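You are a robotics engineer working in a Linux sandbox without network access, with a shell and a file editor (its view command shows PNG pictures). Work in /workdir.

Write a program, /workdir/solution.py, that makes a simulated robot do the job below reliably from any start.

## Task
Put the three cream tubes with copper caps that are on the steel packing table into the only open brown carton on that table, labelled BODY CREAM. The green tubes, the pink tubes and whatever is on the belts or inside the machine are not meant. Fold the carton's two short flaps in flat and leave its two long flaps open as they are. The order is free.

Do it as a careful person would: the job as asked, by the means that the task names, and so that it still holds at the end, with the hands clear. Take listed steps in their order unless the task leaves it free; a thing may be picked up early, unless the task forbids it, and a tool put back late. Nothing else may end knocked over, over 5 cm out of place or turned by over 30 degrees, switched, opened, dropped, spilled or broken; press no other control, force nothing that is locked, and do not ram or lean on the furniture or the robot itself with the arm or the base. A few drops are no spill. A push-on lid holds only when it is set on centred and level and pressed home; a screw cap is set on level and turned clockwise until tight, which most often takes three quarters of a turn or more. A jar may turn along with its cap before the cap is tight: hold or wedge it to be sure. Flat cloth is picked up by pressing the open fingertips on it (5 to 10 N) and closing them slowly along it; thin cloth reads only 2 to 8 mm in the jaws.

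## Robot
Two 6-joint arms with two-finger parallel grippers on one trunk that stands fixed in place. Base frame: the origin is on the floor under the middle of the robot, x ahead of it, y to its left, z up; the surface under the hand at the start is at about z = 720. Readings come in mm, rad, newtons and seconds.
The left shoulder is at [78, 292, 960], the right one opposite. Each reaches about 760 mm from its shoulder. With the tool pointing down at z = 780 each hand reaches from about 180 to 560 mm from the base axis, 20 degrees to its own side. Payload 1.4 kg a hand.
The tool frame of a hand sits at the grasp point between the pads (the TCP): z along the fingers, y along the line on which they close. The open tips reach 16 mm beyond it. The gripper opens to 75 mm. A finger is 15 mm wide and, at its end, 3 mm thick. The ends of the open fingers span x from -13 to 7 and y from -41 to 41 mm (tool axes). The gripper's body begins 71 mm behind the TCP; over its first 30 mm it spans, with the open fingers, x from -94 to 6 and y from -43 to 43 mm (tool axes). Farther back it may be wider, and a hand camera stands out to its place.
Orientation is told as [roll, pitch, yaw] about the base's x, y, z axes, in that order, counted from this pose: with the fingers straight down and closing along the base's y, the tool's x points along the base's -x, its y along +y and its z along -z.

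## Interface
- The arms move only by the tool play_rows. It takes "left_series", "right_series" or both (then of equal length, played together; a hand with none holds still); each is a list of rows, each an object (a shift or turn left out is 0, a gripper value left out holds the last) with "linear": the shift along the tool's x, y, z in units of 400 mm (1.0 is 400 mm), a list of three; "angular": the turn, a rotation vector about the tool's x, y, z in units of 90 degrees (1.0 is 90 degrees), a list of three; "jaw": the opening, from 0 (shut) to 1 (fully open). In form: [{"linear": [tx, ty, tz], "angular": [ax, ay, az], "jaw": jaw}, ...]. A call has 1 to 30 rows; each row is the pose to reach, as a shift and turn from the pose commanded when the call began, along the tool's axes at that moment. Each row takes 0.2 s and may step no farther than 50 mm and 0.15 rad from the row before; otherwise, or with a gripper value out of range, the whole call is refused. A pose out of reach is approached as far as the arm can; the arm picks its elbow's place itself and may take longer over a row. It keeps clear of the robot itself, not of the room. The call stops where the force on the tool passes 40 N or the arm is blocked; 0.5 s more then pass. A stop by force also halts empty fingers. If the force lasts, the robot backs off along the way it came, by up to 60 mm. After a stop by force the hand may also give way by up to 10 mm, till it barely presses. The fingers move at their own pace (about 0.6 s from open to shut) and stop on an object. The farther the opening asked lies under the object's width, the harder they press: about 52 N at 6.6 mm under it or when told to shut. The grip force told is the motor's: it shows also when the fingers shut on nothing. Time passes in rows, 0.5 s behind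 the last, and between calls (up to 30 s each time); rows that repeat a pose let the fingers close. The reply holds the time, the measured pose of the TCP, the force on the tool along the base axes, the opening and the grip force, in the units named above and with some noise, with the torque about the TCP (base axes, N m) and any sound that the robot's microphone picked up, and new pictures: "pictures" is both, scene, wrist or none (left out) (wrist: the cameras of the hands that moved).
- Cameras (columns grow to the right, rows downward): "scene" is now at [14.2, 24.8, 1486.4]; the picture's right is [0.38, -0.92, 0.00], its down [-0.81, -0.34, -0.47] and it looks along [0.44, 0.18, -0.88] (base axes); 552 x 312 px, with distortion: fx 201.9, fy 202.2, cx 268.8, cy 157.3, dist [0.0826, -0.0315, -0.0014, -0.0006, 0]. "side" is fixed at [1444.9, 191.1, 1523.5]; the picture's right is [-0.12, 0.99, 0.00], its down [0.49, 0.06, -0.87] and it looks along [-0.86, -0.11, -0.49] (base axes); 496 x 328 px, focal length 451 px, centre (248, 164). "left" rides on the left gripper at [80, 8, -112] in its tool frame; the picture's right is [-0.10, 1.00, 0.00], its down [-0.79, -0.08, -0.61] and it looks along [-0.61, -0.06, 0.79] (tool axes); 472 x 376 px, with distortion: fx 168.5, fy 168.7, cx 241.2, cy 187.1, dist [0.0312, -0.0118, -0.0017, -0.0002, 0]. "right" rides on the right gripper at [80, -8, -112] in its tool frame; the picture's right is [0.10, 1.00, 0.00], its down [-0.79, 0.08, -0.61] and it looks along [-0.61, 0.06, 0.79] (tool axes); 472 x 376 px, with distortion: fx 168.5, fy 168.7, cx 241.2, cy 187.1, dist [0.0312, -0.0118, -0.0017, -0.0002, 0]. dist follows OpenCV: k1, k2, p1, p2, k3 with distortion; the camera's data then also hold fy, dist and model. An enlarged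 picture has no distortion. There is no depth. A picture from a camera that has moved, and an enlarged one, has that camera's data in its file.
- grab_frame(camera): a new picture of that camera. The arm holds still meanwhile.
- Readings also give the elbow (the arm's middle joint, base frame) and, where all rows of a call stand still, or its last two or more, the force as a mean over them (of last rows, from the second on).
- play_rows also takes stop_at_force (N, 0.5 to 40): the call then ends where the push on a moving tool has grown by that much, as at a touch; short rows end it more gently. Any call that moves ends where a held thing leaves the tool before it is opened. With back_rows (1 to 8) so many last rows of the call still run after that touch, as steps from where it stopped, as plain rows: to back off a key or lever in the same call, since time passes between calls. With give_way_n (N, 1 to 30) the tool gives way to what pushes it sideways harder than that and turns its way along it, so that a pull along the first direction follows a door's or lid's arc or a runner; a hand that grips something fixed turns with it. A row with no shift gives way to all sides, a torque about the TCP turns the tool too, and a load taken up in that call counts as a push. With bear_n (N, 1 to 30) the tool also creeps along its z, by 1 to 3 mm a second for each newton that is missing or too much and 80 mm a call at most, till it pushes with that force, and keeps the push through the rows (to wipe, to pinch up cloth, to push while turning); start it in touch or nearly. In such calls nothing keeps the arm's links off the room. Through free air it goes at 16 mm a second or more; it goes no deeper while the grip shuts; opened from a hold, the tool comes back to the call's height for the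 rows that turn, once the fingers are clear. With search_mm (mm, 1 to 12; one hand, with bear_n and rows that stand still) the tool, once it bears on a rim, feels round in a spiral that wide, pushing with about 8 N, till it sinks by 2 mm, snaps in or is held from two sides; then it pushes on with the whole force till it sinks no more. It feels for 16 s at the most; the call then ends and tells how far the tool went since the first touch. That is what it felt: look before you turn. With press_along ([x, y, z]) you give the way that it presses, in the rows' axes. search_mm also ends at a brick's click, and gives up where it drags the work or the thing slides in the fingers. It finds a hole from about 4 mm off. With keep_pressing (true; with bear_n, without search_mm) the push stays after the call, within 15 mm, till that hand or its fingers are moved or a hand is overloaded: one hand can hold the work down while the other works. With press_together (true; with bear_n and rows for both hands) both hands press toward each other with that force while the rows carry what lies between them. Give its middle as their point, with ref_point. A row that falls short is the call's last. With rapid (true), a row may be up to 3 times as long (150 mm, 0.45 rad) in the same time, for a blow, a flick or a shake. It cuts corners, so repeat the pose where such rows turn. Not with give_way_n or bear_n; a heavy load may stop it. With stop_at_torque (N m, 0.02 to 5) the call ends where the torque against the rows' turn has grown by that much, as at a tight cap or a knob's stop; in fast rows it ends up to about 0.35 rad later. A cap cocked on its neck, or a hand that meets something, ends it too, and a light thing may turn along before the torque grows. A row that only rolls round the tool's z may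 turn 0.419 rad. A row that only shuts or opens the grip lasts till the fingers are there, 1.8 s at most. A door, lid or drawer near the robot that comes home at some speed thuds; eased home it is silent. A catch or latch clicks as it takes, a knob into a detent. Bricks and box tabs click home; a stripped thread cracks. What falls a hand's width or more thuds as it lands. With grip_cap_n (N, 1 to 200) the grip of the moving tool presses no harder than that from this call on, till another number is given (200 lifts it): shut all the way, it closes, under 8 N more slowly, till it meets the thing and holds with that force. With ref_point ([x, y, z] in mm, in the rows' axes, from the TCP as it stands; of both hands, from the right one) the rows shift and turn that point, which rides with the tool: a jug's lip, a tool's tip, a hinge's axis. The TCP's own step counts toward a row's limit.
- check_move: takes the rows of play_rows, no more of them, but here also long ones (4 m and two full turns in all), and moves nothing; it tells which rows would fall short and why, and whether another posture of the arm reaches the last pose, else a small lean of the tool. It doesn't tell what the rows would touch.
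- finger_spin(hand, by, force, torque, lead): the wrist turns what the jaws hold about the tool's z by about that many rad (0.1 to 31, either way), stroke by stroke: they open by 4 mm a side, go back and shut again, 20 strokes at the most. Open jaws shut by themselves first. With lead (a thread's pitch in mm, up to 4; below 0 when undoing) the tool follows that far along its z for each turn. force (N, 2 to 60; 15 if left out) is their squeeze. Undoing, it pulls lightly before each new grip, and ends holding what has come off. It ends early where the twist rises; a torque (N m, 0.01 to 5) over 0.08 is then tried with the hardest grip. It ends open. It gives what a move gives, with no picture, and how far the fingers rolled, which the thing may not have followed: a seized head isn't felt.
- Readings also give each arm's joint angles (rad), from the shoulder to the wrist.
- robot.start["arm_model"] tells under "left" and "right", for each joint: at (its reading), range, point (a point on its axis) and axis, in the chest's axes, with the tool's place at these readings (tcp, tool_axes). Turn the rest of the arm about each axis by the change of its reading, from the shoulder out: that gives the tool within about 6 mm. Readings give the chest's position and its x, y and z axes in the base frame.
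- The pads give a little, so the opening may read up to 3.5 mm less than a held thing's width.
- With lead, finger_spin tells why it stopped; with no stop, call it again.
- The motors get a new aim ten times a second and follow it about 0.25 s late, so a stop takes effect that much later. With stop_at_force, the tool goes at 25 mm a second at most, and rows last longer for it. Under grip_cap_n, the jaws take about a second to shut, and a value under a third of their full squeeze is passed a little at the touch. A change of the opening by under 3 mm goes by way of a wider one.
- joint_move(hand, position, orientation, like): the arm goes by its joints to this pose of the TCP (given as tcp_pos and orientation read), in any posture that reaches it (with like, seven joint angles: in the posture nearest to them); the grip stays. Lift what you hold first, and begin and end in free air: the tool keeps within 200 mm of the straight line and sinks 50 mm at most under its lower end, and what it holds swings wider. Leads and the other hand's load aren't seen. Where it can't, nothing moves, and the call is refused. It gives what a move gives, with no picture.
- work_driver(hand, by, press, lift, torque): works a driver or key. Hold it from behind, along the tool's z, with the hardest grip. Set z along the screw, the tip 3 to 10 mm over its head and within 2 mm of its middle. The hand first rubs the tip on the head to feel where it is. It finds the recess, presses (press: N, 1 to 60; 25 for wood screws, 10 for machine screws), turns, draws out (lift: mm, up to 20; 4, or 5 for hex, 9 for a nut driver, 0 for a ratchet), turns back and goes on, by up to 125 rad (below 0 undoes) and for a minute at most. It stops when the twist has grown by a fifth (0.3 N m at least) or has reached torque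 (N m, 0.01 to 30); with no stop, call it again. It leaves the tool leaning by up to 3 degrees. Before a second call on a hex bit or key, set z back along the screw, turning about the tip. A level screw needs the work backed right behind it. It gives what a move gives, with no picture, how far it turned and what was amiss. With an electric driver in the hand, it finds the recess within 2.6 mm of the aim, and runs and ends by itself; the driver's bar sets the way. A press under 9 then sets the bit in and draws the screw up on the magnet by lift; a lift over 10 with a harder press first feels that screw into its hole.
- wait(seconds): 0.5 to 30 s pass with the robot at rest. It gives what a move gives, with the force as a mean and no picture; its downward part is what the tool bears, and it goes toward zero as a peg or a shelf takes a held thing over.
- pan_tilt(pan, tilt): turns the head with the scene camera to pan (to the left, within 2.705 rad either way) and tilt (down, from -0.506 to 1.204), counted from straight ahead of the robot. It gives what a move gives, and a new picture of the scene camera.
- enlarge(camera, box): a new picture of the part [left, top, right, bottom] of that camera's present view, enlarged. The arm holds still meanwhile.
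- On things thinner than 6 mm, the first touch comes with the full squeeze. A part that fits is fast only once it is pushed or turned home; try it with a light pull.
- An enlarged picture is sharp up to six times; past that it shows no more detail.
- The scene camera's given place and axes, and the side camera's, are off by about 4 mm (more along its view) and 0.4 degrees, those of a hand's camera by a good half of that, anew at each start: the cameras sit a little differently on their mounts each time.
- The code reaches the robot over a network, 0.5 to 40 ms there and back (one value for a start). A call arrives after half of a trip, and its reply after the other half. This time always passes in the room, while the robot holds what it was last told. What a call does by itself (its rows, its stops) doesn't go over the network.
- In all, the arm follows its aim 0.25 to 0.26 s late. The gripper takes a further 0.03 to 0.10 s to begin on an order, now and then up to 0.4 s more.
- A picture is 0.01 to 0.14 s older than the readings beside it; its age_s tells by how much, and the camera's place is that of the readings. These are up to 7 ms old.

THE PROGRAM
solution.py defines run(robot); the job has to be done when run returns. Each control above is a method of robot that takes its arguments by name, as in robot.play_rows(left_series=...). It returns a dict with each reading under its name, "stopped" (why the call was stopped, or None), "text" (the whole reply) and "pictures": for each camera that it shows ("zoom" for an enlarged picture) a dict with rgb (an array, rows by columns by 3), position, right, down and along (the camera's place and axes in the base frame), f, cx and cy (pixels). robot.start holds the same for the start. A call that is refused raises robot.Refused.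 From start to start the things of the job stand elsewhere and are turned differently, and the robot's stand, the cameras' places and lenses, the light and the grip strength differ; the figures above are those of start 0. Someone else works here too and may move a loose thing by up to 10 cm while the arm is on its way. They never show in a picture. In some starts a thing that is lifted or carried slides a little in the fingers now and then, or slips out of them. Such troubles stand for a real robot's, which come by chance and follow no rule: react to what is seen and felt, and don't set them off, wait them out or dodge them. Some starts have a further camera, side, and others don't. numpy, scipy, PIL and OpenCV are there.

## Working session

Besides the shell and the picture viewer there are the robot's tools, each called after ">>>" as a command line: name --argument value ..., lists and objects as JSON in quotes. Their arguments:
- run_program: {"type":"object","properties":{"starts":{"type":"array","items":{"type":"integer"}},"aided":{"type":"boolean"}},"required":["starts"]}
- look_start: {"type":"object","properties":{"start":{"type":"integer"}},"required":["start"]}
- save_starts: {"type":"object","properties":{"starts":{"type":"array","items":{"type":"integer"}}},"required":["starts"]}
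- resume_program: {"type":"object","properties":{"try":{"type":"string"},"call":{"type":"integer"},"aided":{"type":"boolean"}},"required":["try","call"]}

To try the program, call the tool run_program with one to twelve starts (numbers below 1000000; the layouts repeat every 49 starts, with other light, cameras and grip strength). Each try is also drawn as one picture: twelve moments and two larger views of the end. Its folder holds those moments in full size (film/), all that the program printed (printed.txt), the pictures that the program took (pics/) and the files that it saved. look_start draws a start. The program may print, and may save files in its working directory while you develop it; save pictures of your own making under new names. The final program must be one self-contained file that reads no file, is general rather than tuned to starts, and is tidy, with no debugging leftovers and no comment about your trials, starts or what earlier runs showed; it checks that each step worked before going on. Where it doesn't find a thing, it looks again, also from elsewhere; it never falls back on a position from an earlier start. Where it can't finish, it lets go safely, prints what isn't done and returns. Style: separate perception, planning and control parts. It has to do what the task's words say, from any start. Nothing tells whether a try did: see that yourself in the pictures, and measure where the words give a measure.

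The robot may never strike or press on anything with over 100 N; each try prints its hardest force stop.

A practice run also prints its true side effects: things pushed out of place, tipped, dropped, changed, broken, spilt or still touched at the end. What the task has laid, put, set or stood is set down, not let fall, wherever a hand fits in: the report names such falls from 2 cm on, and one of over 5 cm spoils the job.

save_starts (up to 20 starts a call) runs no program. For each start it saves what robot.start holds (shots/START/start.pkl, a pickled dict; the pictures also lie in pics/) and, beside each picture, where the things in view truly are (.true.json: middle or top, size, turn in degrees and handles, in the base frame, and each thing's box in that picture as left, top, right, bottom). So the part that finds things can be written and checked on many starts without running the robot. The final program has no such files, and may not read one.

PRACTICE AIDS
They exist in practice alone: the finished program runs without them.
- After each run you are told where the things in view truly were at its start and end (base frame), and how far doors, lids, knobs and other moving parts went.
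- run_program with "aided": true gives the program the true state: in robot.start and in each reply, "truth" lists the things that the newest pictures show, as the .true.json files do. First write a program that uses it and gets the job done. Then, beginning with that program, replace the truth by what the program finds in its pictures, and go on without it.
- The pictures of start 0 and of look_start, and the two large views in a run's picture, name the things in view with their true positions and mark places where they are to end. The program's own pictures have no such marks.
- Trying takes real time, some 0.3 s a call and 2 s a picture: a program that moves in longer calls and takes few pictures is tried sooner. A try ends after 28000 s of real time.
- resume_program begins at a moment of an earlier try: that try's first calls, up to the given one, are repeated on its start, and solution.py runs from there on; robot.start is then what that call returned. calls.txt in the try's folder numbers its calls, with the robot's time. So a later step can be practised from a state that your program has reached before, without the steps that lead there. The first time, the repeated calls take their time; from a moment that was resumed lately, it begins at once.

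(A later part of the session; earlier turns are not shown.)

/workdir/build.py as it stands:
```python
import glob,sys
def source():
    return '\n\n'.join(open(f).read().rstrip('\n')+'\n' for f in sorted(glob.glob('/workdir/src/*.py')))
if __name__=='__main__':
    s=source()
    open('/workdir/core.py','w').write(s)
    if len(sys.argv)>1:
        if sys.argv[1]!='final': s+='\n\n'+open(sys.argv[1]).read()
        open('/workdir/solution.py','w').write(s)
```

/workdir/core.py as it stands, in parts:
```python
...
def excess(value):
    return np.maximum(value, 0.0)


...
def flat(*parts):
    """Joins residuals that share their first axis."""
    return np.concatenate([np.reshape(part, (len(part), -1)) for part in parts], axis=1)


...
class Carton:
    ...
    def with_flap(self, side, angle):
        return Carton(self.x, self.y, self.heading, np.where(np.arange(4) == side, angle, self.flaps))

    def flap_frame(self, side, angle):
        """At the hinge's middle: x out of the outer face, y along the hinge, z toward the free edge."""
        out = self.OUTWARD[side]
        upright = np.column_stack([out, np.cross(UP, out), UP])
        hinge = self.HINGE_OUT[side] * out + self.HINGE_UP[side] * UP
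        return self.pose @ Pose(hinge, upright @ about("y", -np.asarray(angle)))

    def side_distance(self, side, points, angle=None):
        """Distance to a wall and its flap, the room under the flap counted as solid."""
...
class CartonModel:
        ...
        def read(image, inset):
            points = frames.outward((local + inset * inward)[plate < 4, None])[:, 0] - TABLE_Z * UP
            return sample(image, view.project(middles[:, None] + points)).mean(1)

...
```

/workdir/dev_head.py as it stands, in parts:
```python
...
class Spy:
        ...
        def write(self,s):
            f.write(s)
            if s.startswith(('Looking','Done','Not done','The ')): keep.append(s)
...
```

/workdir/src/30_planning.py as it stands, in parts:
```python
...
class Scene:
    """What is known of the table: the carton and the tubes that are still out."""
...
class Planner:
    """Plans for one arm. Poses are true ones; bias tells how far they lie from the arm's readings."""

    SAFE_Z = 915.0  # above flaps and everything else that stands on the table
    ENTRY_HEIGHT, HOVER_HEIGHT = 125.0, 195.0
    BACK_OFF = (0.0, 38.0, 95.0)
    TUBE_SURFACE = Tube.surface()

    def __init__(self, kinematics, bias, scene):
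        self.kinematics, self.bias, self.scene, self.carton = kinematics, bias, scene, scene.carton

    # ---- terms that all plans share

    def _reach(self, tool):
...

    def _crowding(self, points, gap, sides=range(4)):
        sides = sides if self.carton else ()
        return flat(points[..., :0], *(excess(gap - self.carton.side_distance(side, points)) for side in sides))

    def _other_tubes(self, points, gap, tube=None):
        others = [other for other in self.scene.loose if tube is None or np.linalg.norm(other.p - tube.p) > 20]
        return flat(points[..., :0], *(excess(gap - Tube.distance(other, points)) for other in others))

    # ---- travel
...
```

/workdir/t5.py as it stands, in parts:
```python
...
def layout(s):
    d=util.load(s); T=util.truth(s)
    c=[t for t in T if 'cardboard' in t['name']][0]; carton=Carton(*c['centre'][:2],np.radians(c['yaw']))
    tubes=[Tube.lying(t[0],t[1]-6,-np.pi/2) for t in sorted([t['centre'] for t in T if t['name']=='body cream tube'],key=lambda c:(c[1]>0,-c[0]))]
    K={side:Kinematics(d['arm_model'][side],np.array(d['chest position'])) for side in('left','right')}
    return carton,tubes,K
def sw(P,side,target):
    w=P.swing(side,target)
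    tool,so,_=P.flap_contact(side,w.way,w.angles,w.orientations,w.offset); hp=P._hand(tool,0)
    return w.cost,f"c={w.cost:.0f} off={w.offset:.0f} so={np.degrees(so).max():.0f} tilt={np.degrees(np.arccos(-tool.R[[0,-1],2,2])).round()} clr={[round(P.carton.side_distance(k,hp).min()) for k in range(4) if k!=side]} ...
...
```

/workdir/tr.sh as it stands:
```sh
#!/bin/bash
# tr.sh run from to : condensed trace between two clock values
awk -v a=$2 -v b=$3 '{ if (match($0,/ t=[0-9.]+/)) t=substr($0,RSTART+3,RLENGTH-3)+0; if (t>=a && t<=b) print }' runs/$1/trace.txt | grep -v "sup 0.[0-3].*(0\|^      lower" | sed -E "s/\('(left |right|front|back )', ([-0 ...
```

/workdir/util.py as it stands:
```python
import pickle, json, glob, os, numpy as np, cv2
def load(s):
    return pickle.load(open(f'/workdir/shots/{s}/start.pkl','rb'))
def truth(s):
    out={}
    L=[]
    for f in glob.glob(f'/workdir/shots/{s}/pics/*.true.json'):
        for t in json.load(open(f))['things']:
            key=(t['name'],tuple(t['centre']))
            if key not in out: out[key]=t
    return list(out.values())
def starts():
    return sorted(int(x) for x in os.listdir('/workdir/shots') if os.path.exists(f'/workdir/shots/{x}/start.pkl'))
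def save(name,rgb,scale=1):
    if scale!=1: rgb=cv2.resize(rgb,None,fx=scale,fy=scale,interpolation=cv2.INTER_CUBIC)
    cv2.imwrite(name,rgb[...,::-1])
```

```bash
cd /workdir && python3 - <<'E'
s=open('src/30_planning.py').read()
old=s[s.index('    def _crowding'):s.index('    def _other_tubes')]
new='''    def _crowding(self, points, gap, sides=range(4)):
        """How far the points come within gap of the carton, or too near the robot's deck and the arm's foot."""
        deck = np.minimum(self.DECK_FRONT - points[..., 0], self.DECK_TOP - points[..., 2])
        foot = self.FOOT_RADIUS - np.linalg.norm((points - self.kinematics.base)[..., :2], axis=-1)
        return flat(4 * excess(np.maximum(deck, foot)),
                    *(excess(gap - self.carton.side_distance(side, points)) for side in sides if self.carton))

'''
s=s.replace(old,new)
s=s.replace('''    BACK_OFF = (0.0''','''    DECK_FRONT, DECK_TOP, FOOT_RADIUS = 174.0, 886.0, 90.0
    BACK_OFF = (0.0''')
open('src/30_planning.py','w').write(s)
E
python3 build.py; cat > t6.py <<'E'
from t5 import *
for s in util.starts():
    carton,tubes,K=layout(s)
    near=int(np.argmin([carton.flap_frame(k,0.).p[0] for k in (0,1)])); out=[]
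    for a0 in ((-35,-90) if s in(0,6,7,12,13,15,16,24,26,29,37,45,48) else (-35,)):
        c=carton.with_flap(near,np.radians(a0))
        best=min(sw(Planner(K[a],np.zeros(6),Scene(c,[])),near,np.pi/2)+(a,) for a in K)
        if best[0]>15: print(s,a0,c.flap_frame(near,0.).p.round(),best[2],best[1])
E
python3 t6.py; ./tr.sh 015_start26 150 330 | grep -n -B22 -A6 "slipped\|back -6" | head -90
```

```text
0 -90 [413. 104. 831.] left c=19 off=-2 so=46 tilt=[55. 18.] clr=[130, 18, 56] short=0
6 -90 [438. -17. 831.] left c=17 off=0 so=43 tilt=[54. 17.] clr=[128, 60, 22] short=0
7 -90 [500. -61. 831.] right c=18 off=-1 so=45 tilt=[55. 18.] clr=[128, 58, 18] short=0
12 -90 [386.  45. 831.] right c=18 off=-3 so=44 tilt=[56. 18.] clr=[129, 18, 57] short=0
13 -90 [393.  82. 831.] right c=18 off=-1 so=45 tilt=[55. 18.] clr=[128, 58, 18] short=0
15 -90 [414. 115. 831.] left c=17 off=0 so=43 tilt=[51. 16.] clr=[128, 61, 40] short=0
16 -90 [526. -11. 831.] right c=17 off=-1 so=42 tilt=[55. 19.] clr=[128, 56, 37] short=0
24 -90 [493. -63. 831.] left c=18 off=-3 so=44 tilt=[51. 19.] clr=[128, 42, 67] short=0
26 -90 [416.  -1. 831.] right c=18 off=-1 so=45 tilt=[54. 16.] clr=[128, 18, 59] short=0
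29 -90 [438.  45. 831.] left c=17 off=0 so=46 tilt=[46. 11.] clr=[128, 53, 64] short=0
37 -90 [426. 193. 831.] left c=16 off=0 so=42 tilt=[48. 15.] clr=[128, 63, 55] short=0
45 -90 [381.  84. 831.] left c=34 off=1 so=52 tilt=[50. 11.] clr=[110, 21, 54] short=0
48 -90 [439.  26. 831.] left c=18 off=0 so=43 tilt=[54. 17.] clr=[128, 60, 19] short=0
1- travel right t=164.8 p=[ 560.5 -304.3 841. ] lag=[-2.5 0.8 -6.4] o=59.9 
2: TRUE [left -35, right-83.5, back -62.3] [[435, 90, 777], [419, 87, 736], [420, -257, 730], [560, -256, 730]]
3- #18 tube [ 564. -255.4] -90.6 bias [-2.9 0.2 0.7 3.3 2.8 -1.7] sup 0.96/74 
4- pick right t=166.6 p=[ 563. -302.1 784.4] lag=[-1.8 1.1 -6.7] o=59.9 
5: TRUE [left -35, right-83.5, back -62.3] [[435, 90, 777], [419, 87, 736], [420, -257, 730], [560, -256, 730]]
6- #19 tube [ 563.7 -255.3] -90.7 bias [-1.9 -0.4 0.3 3.7 2.5 -1.7] sup 0.98/72 
7- pick right t=168.3 p=[ 561.7 -300. 742.3] lag=[-0.7 1.8 -9.1] o=60.2 
8- pick right t=169.7 p=[ 563.2 -299.8 742.1] lag=[-2.2 1.6 -8.9] o=40.8 
9- withdraw right t=171.6 p=[ 552.2 -302.7 820.9] lag=[ 5.7 -0.7 13.7] o=40.8 
10: TRUE [left -35, right-83.5, back -62.3] [[435, 90, 777], [419, 87, 736], [420, -257, 730], [551, -256, 808]]
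11- #20 held d=[-0.8 -2.6 1. 0.6 -2.1 -2.9] tip [45.4 -1.3 -9.7] sup 0.96/28 
12- descent cost 3 rest [ 0.1 -21.5 19.6] 
13- travel right t=177.4 p=[450.4 34. 938.6] lag=[ 1.1 1.2 -3.2] o=40.8 
14: TRUE [left -35, right-83.5, back -62.3, front-35] [[435, 90, 777], [419, 87, 736], [420, -257, 730], [465, 70, 928]]
15- #21 held d=[ 0.7 0.4 0.2 -0.3 1. 0.1] tip [44.6 -0.9 -9.4] sup 0.89/32 
16- #21 carton [439.8 95.8] 77.3 flaps [-37.5 -84.5 -36.3 -40.4] +-[1.7 1.5] bias [ 1.3 -7.1 -2.9 -2.7 4.4 -0.5] sup 0.79/79 
17- descent cost 4 rest [ 1.9 -17.4 18.3] (1.7s)
18- place right t=181.6 p=[456.7 41.9 868.4] lag=[2.1 0.9 0.8] o=40.8 
19: TRUE [left -35, right-83.5, back -62.3, front-35] [[435, 90, 777], [419, 87, 736], [420, -257, 730], [467, 85, 861]]
20- #22 held d=[ 0.3 -0.4 -1. 0. 0.1 -0.3] tip [ 44.1 -1.2 -10.3] sup 0.86/31 
21- #22 carton [439.8 95.8] 77.3 flaps [-37.5 -84.6 -36.4 -39.9] +-[1.7 1.5] bias [ 2.6 -8.1 -1.8 -2. 5.1 -0.7] sup 0.70/63 
22- descent cost 3 rest [ 2. -21.4 20.1] 
23- lowered: tube at [462.5 91.2 751.6] 
24- let_go right t=190.5 p=[451.5 50.5 764.1] lag=[ -1.5 1.3 -11.6] o=51.9 
25- withdraw right t=193.3 p=[454.8 37.3 925.4] lag=[ 0.8 0.3 11.5] o=51.9 
26: TRUE [left -35, right-83.5, back -62.3, front-35] [[438, 91, 777], [414, 90, 736], [420, -257, 730], [469, 88, 736]]
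27- #23 carton [439.8 95.8] 77.3 flaps [-37.5 -84.7 -36.1 -40.2] +-[1.7 1.5] bias [ 1. -7.9 -4.3 -1.8 6. 1.8] sup 0.79/100 
28- filling 0.62 
29- travel right t=199.9 p=[ 201.3 -529.3 1012.8] lag=[-0.3 1.4 2.9] o=51.9 
30- TRUE [left -35, right-83.5] [[438, 91, 777], [414, 90, 736], [420, -257, 730], [469, 88, 736]]
31- #25 carton [442.5 96.7] 76.0 flaps [-37.6 -85.2 -36. -41.8] +-[1.3 2.1]  sup 0.82/159 
32- #25 tube [ 423.1 -255.7] -90.4  sup 0.90/69 
33-SURVEY carton [442.5 96.7] 76.0 flaps [-37.6 -85.2 -36. -41.8] loose [[423, -256]] filled 2 (3.7s)
34-PLAN total 1 flaps [-37.6 -85.2] right cost 1 tube [ 423.1 -255.7] flip False place 41 pitch 4 tilt 1 Slot(lane=0, lift=16.0) end 1 (6.4s)
35- travel right t=216.6 p=[ 423.6 -302.9 840.1] lag=[-2.1 0.9 -5.3] o=59.8 
36: TRUE [left -35, right-83.5, back -62.3, front-35] [[438, 91, 777], [414, 90, 736], [420, -257, 730], [469, 88, 736]]
37- #26 tube [ 423.3 -255.9] -90.3 bias [-2.7 2. 1.2 3.2 2.3 -1.3] sup 0.94/74 
38- pick right t=218.4 p=[ 424.1 -300.1 782.6] lag=[-1.6 -0.2 -4.8] o=59.8 
39: TRUE [left -35, right-83.5, back -62.3, front-35] [[438, 91, 777], [414, 90, 736], [420, -257, 730], [469, 88, 736]]
40- #27 tube [ 423. -255.8] -90.3 bias [-1.8 1.9 1.1 3.5 1.9 -1.5] sup 0.93/73 
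41- pick right t=220.2 p=[ 424.1 -298.8 739.9] lag=[-3. -0.6 -4.8] o=59.8 
42- pick right t=221.3 p=[ 423.5 -299.4 739.7] lag=[-2.4 0. -4.6] o=40.9 
43- withdraw right t=223.3 p=[ 415.9 -302.2 826.1] lag=[5.7 0.1 8.7] o=40.9 
44: TRUE [left -35, right-83.5, back -62.3, front-35] [[438, 91, 777], [414, 90, 736], [415, -257, 816], [469, 88, 736]]
45- #28 held d=[-1. -2.5 1.7 -1.4 -0.9 -3.2] tip [ 44.8 -1.5 -11.3] sup 1.00/23 
46- descent cost 1 rest [-0.3 1.3 33.5] 
47- travel right t=226.4 p=[ 443.4 -260.6 935.9] lag=[0. 0. 0.] o=0.0 stopped in row 7 (right hand): the held thing left the tool; the commanded pose is now the measured one ['heard: thud, thud
48:Looking again: the tube slipped out of the right hand
49- travel right t=232.0 p=[ 197. -518.7 1022.9] lag=[ 1.2 0.6 -1.8] o=0.0 
50- TRUE [left -35, right-83.5] [[438, 91, 777], [414, 90, 736], [449, -283, 730], [469, 88, 736]]
51- #30 carton [442.5 96.7] 76.0 flaps [-37.5 -85.2 -36. -43.1] +-[1.3 2.1]  sup 0.83/159 
52- #30 tube [ 454.1 -282.5] -69.7  sup 0.90/66 
53-SURVEY carton [442.5 96.7] 76.0 flaps [-37.5 -85.2 -36. -43.1] loose [[454, -283]] filled 2 (3.2s)
54-PLAN total 1 flaps [-37.5 -85.2] right cost 1 tube [ 454.1 -282.5] flip False place 35 pitch 5 tilt 2 Slot(lane=0, lift=16.0) end 1 (7.1s)
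55- travel right t=249.5 p=[ 469.5 -324.1 839.1] lag=[-2.5 2.8 -5.3] o=59.9 
56: TRUE [left -35, right-83.5, back -62.3] [[438, 91, 777], [414, 90, 736], [449, -283, 730], [469, 88, 736]]
57- #31 tube [ 454.2 -282.6] -69.6 bias [-1. 0.6 2.1 4.4 2.2 -1.4] sup 0.97/74 
58- pick right t=251.3 p=[ 471. -319.4 781.8] lag=[-4. 0.7 -4.9] o=59.9 
59: TRUE [left -35, right-83.5, back -62.3] [[438, 91, 777], [414, 90, 736], [449, -283, 730], [469, 88, 736]]
60- #32 tube [ 454. -282.6] -69.6 bias [-0.3 0.7 2. 4.9 2.3 -1.4] sup 0.96/72 
61- pick right t=253.1 p=[ 465.1 -317.2 741. ] lag=[-2.5 1.1 -6.9] o=59.9 
62- pick right t=254.3 p=[ 464.1 -317.4 740.8] lag=[-1.5 1.3 -6.7] o=41.6 
63- withdraw right t=256.2 p=[ 461.7 -320. 824.1] lag=[ 5.2 -1.3 9.8] o=41.6 
64: TRUE [left -35, right-83.5, back -62.3] [[438, 91, 777], [414, 90, 736], [446, -283, 813], [469, 88, 736]]
65- #33 held d=[-1.6 0.4 0.6 -0.1 -1.2 -0.2] tip [ 37.7 -1.9 -10.4] sup 0.95/32 
66- descent cost 1 rest [-0.4 1.2 33.9] (1.5s)
67- travel right t=262.7 p=[424.2 54.9 935.1] lag=[ 1.4 2. -0.7] o=41.6 
68: TRUE [left -35, right-83.5, front-35, back -62.3] [[438, 91, 777], [414, 90, 736], [436, 81, 925], [469, 88, 736]]
69- #34 held d=[ 1.1 0.3 -1.1 0.3 0.6 -0.6] tip [ 36.3 -1.6 -11.2] sup 0.87/34 
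70- #34 carton [442.5 96.8] 76.0 flaps [-37.5 -85.1 -36.1 -43.1] +-[1.7 1.6] bias [ 1.1 -7.1 -2.1 -2.2 2.5 -0.9] sup 0.81/69 
71- descent cost 1 rest [ 1.5 2.2 32.8] 
72- place right t=265.1 p=[420.8 58.7 867.6] lag=[0. 3.1 0.1] o=41.6 
73: TRUE [left -35, right-83.5, front-35, back -62.3] [[438, 91, 777], [414, 90, 736], [432, 92, 861], [469, 88, 736]]
74- #35 held d=[-0.2 0.3 -0.4 0.2 -0.7 0.6] tip [ 36.5 -1.4 -11.6] sup 0.85/30 
75- #35 carton [442.5 96.8] 76.0 flaps [-37.5 -84.9 -36.3 -43.1] +-[1.7 1.5] bias [ 4. -8.6 -0.9 -2.3 3.8 -0.8] sup 0.65/66 
76- descent cost 1 rest [ 1.4 1.9 32.9] 
77- lowered: tube at [439.2 103.2 771.9] 
78- let_go right t=272.7 p=[430.7 68.4 776.6] lag=[-0.8 -2.6 -8.3] o=52.5 
79- withdraw right t=275.5 p=[421.8 57. 930.2] lag=[ 0. -0.1 4.5] o=52.5 
80: TRUE [left -34.9, right-83.5, front-35, back -62.2] [[438, 91, 777], [414, 90, 736], [436, 91, 758], [471, 87, 736]]
81- #36 carton [442.5 96.8] 76.0 flaps [-37.5 -85. -36.1 -43. ] +-[1.7 1.7] bias [ 3.1 -9.6 -2.5 -2.7 4.4 -1.8] sup 0.79/83 
82- filling 0.69 
83- travel right t=282.2 p=[ 204.5 -531.5 1015.5] lag=[-1.4 1.9 2. ] o=52.5 
84- TRUE [left -34.9, right-83.5] [[438, 91, 777], [414, 90, 736], [436, 91, 758], [471, 87, 736]]
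85- #38 carton [442.5 96.7] 76.0 flaps [-37.5 -85.3 -36. -44. ] +-[1.3 2.1]  sup 0.82/159 
86-SURVEY carton [442.5 96.7] 76.0 flaps [-37.5 -85.3 -36. -44. ] loose [] filled 3 (3.7s)
87-SWINGPLAN side 0 to 90 left cost 3 (1.8s)
88-SWINGPLAN side 1 to 90 right cost 16 (3.0s)
89-SWINGPLAN side 0 to 90 left cost 3 (1.4s)
90- swing left t=294.3 p=[ 199.5 520.4 1019.9] lag=[ 0.5 -0.4 0.1] o=0.0 
```

```bash
cd /workdir && ls && wc -l src/*.py && cat src/00_head.py src/10_geometry.py
```

```text
__pycache__
build.py
cal1.py
cal2.py
core.py
d1.py
d2.py
d3.py
d4.py
d5.py
d6.py
d7.py
d8.py
d9.py
dev_aided.py
dev_head.py
dev_log.py
dev_probe.py
dev_x1.py
lib0.py
logs.py
mont.py
p1.py
p2.py
pics
pt.py
runs
shots
solution.py
src
start0
t1.py
t2.py
t3.py
t4.py
t5.py
t6.py
tr.sh
util.py
v
   10 src/00_head.py
  226 src/10_geometry.py
  449 src/20_perception.py
  395 src/30_planning.py
  120 src/40_control.py
  289 src/50_job.py
 1489 total
"""Packs the three cream tubes into the open carton and folds its two short flaps in flat."""

from collections import Counter
from dataclasses import dataclass
from itertools import permutations

import cv2
import numpy as np
from scipy.spatial.transform import Rotation

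# ======================================================================================
# Geometry: poses, shapes and a small optimiser (mm and rad, base frame)
# ======================================================================================

UP = np.array([0.0, 0.0, 1.0])
TOOL_DOWN = np.diag([-1.0, 1.0, -1.0])
LEVER = 100.0  # a turn counts as the way that it moves a point this far from its axis
TABLE_Z = 720.0


def unit(v):
    return v / np.maximum(np.linalg.norm(v, axis=-1, keepdims=True), 1e-9)


def dot(a, b):
    return np.sum(a * b, axis=-1)


def wrap(angle):
    return (angle + np.pi) % (2 * np.pi) - np.pi


def excess(value):
    return np.maximum(value, 0.0)


def vector(x, y, z):
    return np.stack(np.broadcast_arrays(x, y, z), axis=-1).astype(float)


def rotation(turn):
    turn = np.array(turn, float)
    return Rotation.from_rotvec(turn.reshape(-1, 3)).as_matrix().reshape(turn.shape + (3,))


def turn_of(matrix):
    return Rotation.from_matrix(matrix.reshape(-1, 3, 3)).as_rotvec().reshape(matrix.shape[:-1])


def about(axis, angle):
    return rotation(np.multiply.outer(angle, np.eye(3)["xyz".index(axis)]))


def flat(*parts):
    """Joins residuals that share their first axis."""
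    return np.concatenate([np.reshape(part, (len(part), -1)) for part in parts], axis=1)


class Pose:
    """One rigid pose or an array of them."""

    def __init__(self, p, R):
        p, R = np.asarray(p, float), np.asarray(R, float)
        shape = np.broadcast_shapes(p.shape[:-1], R.shape[:-2])
        self.p, self.R = np.broadcast_to(p, shape + (3,)), np.broadcast_to(R, shape + (3, 3))

    def __getitem__(self, index):
        return Pose(self.p[index], self.R[index])

    def __len__(self):
        return len(self.p)

    def __matmul__(self, other):
        return Pose(self.p + dot(self.R, other.p[..., None, :]), self.R @ other.R)

    def inverse(self):
        back = np.swapaxes(self.R, -1, -2)
        return Pose(-dot(back, self.p[..., None, :]), back)

    def outward(self, points):
        return points @ np.swapaxes(self.R, -1, -2) + self.p[..., None, :]

    def inward(self, points):
        return (points - self.p[..., None, :]) @ self.R

    def shifted(self, shift):
        return Pose(self.p + shift, self.R)

    def moved(self, step):
        """Shifted by step[:3] and turned about its own origin by step[3:] / LEVER."""
        return Pose(self.p + step[..., :3], rotation(step[..., 3:] / LEVER) @ self.R)

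    def step_to(self, other):
        turn = turn_of(other.R @ np.swapaxes(self.R, -1, -2))
        return np.concatenate([other.p - self.p, LEVER * turn], axis=-1)

    def toward(self, other, share):
        return self.moved(np.asarray(share)[..., None] * self.step_to(other))

    def heading(self):
        return np.arctan2(self.R[..., 1, 0], self.R[..., 0, 0])

    @staticmethod
    def stack(poses, axis=0):
        shape = np.broadcast_shapes(*(pose.p.shape[:-1] for pose in poses))
        return Pose(np.stack([np.broadcast_to(pose.p, shape + (3,)) for pose in poses], axis),
                    np.stack([np.broadcast_to(pose.R, shape + (3, 3)) for pose in poses], axis))


def minimise(residuals, x, iterations=40):
    """Damped least squares; residuals maps a batch of parameter rows to rows of residuals."""
    x = np.array(x, float)
    eye, probe, damping = np.eye(len(x)), 0.02, 0.1
    for _ in range(iterations):
        r = residuals(np.vstack([x, x + probe * eye]))
        cost, slope = r[0] @ r[0], (r[1:] - r[0]) / probe
        normal, gradient = slope @ slope.T, slope @ r[0]
        dampings = damping * np.array([0.02, 0.2, 1.0, 6.0, 50.0, 600.0])
        trials = np.array([x - np.linalg.solve(normal + d * eye, gradient) for d in dampings])
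        costs = np.sum(residuals(trials) ** 2, axis=1)
        best = np.argmin(costs)
        if costs[best] >= cost:
            break
        x, damping, gain, cost = trials[best], max(dampings[best], 1e-4), cost - costs[best], costs[best]
        if gain < 3e-4 * cost:
            break
    return x, cost


class Tube:
    """The tube's shape. Its x axis runs from the crimp to the cap, y along the crimp."""

    HALF_LENGTH, SHOULDER, CAP_RADIUS, RADIUS, HALF_CRIMP = 84.0, 61.0, 17.0, 18.5, 28.0
    REST_HEIGHT, REST_PITCH = 10.8, np.radians(7.2)

    @classmethod
    def section(cls, x):
        """Half width and half thickness at x."""
        knots = [-cls.HALF_LENGTH, cls.SHOULDER - 1, cls.SHOULDER + 1]
        return (np.interp(x, knots, [cls.HALF_CRIMP, cls.RADIUS, cls.CAP_RADIUS]),
                np.interp(x, knots, [1.0, cls.RADIUS, cls.CAP_RADIUS]))

    @classmethod
    def surface(cls, rings=7, around=8):
        x = np.linspace(-cls.HALF_LENGTH, cls.HALF_LENGTH, rings)[:, None]
        angle = np.arange(around) * 2 * np.pi / around
        wide, thick = cls.section(x)
        return vector(x, wide * np.cos(angle), thick * np.sin(angle)).reshape(-1, 3)

    @classmethod
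    def lying(cls, x, y, heading, support=TABLE_Z):
        return Pose(vector(x, y, support + cls.REST_HEIGHT), about("z", heading) @ about("y", -cls.REST_PITCH))

    @classmethod
    def distance(cls, pose, points):
        local = pose.inward(points)
        wide, thick = cls.section(local[..., 0])
        across = np.hypot(excess(np.abs(local[..., 1]) - wide + thick), local[..., 2]) - thick
        return np.maximum(across, np.abs(local[..., 0]) - cls.HALF_LENGTH)


class Carton:
    """The open carton. Sides 0 and 1 bear the short flaps, 2 and 3 the long ones.

    A flap's angle is 0 when it stands upright and 90 degrees when it lies folded in flat."""

    OUTWARD = np.array([[1.0, 0, 0], [-1, 0, 0], [0, 1, 0], [0, -1, 0]])
    HINGE_OUT = np.array([93.6, 93.6, 69.6, 69.6])
    HINGE_UP = np.array([111.4, 111.4, 114.6, 114.6])
    HALF_FLAP = np.array([64.3, 64.3, 93.0, 93.0])
    FLAP, BOARD, FLOOR, HEIGHT = 67.8, 2.6, 6.0, 113.0
    HALF_INSIDE = np.array([92.0, 68.0])
    FLOOR_Z, RIM_Z = TABLE_Z + FLOOR, TABLE_Z + HEIGHT
    OPEN = np.radians(-35.0)

    def __init__(self, x, y, heading, flaps=(OPEN,) * 4):
        self.x, self.y, self.heading, self.flaps = x, y, heading, np.array(flaps, float)
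        self.pose = Pose(vector(x, y, TABLE_Z), about("z", heading))

    def with_flap(self, side, angle):
        return Carton(self.x, self.y, self.heading, np.where(np.arange(4) == side, angle, self.flaps))

    def flap_frame(self, side, angle):
        """At the hinge's middle: x out of the outer face, y along the hinge, z toward the free edge."""
        out = self.OUTWARD[side]
        upright = np.column_stack([out, np.cross(UP, out), UP])
        hinge = self.HINGE_OUT[side] * out + self.HINGE_UP[side] * UP
        return self.pose @ Pose(hinge, upright @ about("y", -np.asarray(angle)))

    def side_distance(self, side, points, angle=None):
        """Distance to a wall and its flap, the room under the flap counted as solid."""
        angle = self.flaps[side] if angle is None else angle
        local, out, half = self.pose.inward(points), self.OUTWARD[side], self.BOARD / 2
        r, z = local @ out - self.HINGE_OUT[side], local[..., 2] - self.HINGE_UP[side]
        tip_r, tip_z = -self.FLAP * np.sin(angle), self.FLAP * np.cos(angle)
        beside = np.maximum(min(tip_r, 0) - r, r - max(tip_r, 0)) - half
        above = np.maximum(z - max(tip_z, 0), np.sign(angle) * (r * np.cos(angle) + z * np.sin(angle))) - half
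        beyond = np.abs(local @ np.cross(UP, out)) - self.HALF_FLAP[side]
        return np.maximum(np.maximum(beside, above), beyond)

    def holds(self, points, margin=0.0):
        return np.all(np.abs(self.pose.inward(points)[..., :2]) < self.HALF_INSIDE + margin, axis=-1)


class Hand:
    """The outline of gripper and camera, in the tool frame."""

    FULL_OPENING = 75.0
    TIP, CAMERA = np.array([2.0, 0.0, 16.0]), np.array([80.0, 0.0, -112.0])
    FINGER_EDGE = np.array([(8, 16), (-4, 16), (-17, 2), (-30, -12), (-50, -33), (-70, -46), (-94, -52), (-94, -70),
                            (-44, -62), (8, -70), (8, -55), (8, -33), (8, -12), (8, 2)], float)

    @classmethod
    def fingers(cls, opening):
        x, z = cls.FINGER_EDGE.T
        outer = opening / 2 + np.interp(z, [-55, -12, 16], [26, 7, 3])
        return np.vstack([vector(x, outer, z), vector(x, -outer, z)])

    @classmethod
    def parts(cls, opening):
        """Convex parts that together cover the hand in its own camera's picture."""
        x, z = cls.FINGER_EDGE.T
        outer, inner = cls.fingers(opening)[:len(x)], vector(x, opening / 2, z)
        pieces = [np.vstack([outer[chosen], inner[chosen]]) for chosen in (z > -13, z < -11)]
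        body = [(x, y, z) for x in (-94, 8) for y in (-45, 45) for z in (-58, -90)] + [(-15, 0, -145)]
        return pieces + [piece * [1, -1, 1] for piece in pieces] + [np.array(body, float)]

    @classmethod
    def outline(cls, opening):
        ring = np.arange(8) * np.pi / 4
        body = [(x, y, z) for x in (-94, -44, 6) for y in (-43, 43) for z in (-71, -87)]
        body += [(-94, y, -107) for y in (-15, 15)]
        camera = [(x, y, z) for x, z in ((72, -121), (88, -137), (104, -121), (90, -105)) for y in (-20, 20)]
        camera += [(x, 0, -116) for x in range(0, 72, 14)]
        motor = [vector(-44 + 29 * np.cos(ring), 29 * np.sin(ring), z) for z in (-115, -145)]
        return np.vstack([cls.fingers(opening), body, camera] + motor)
```

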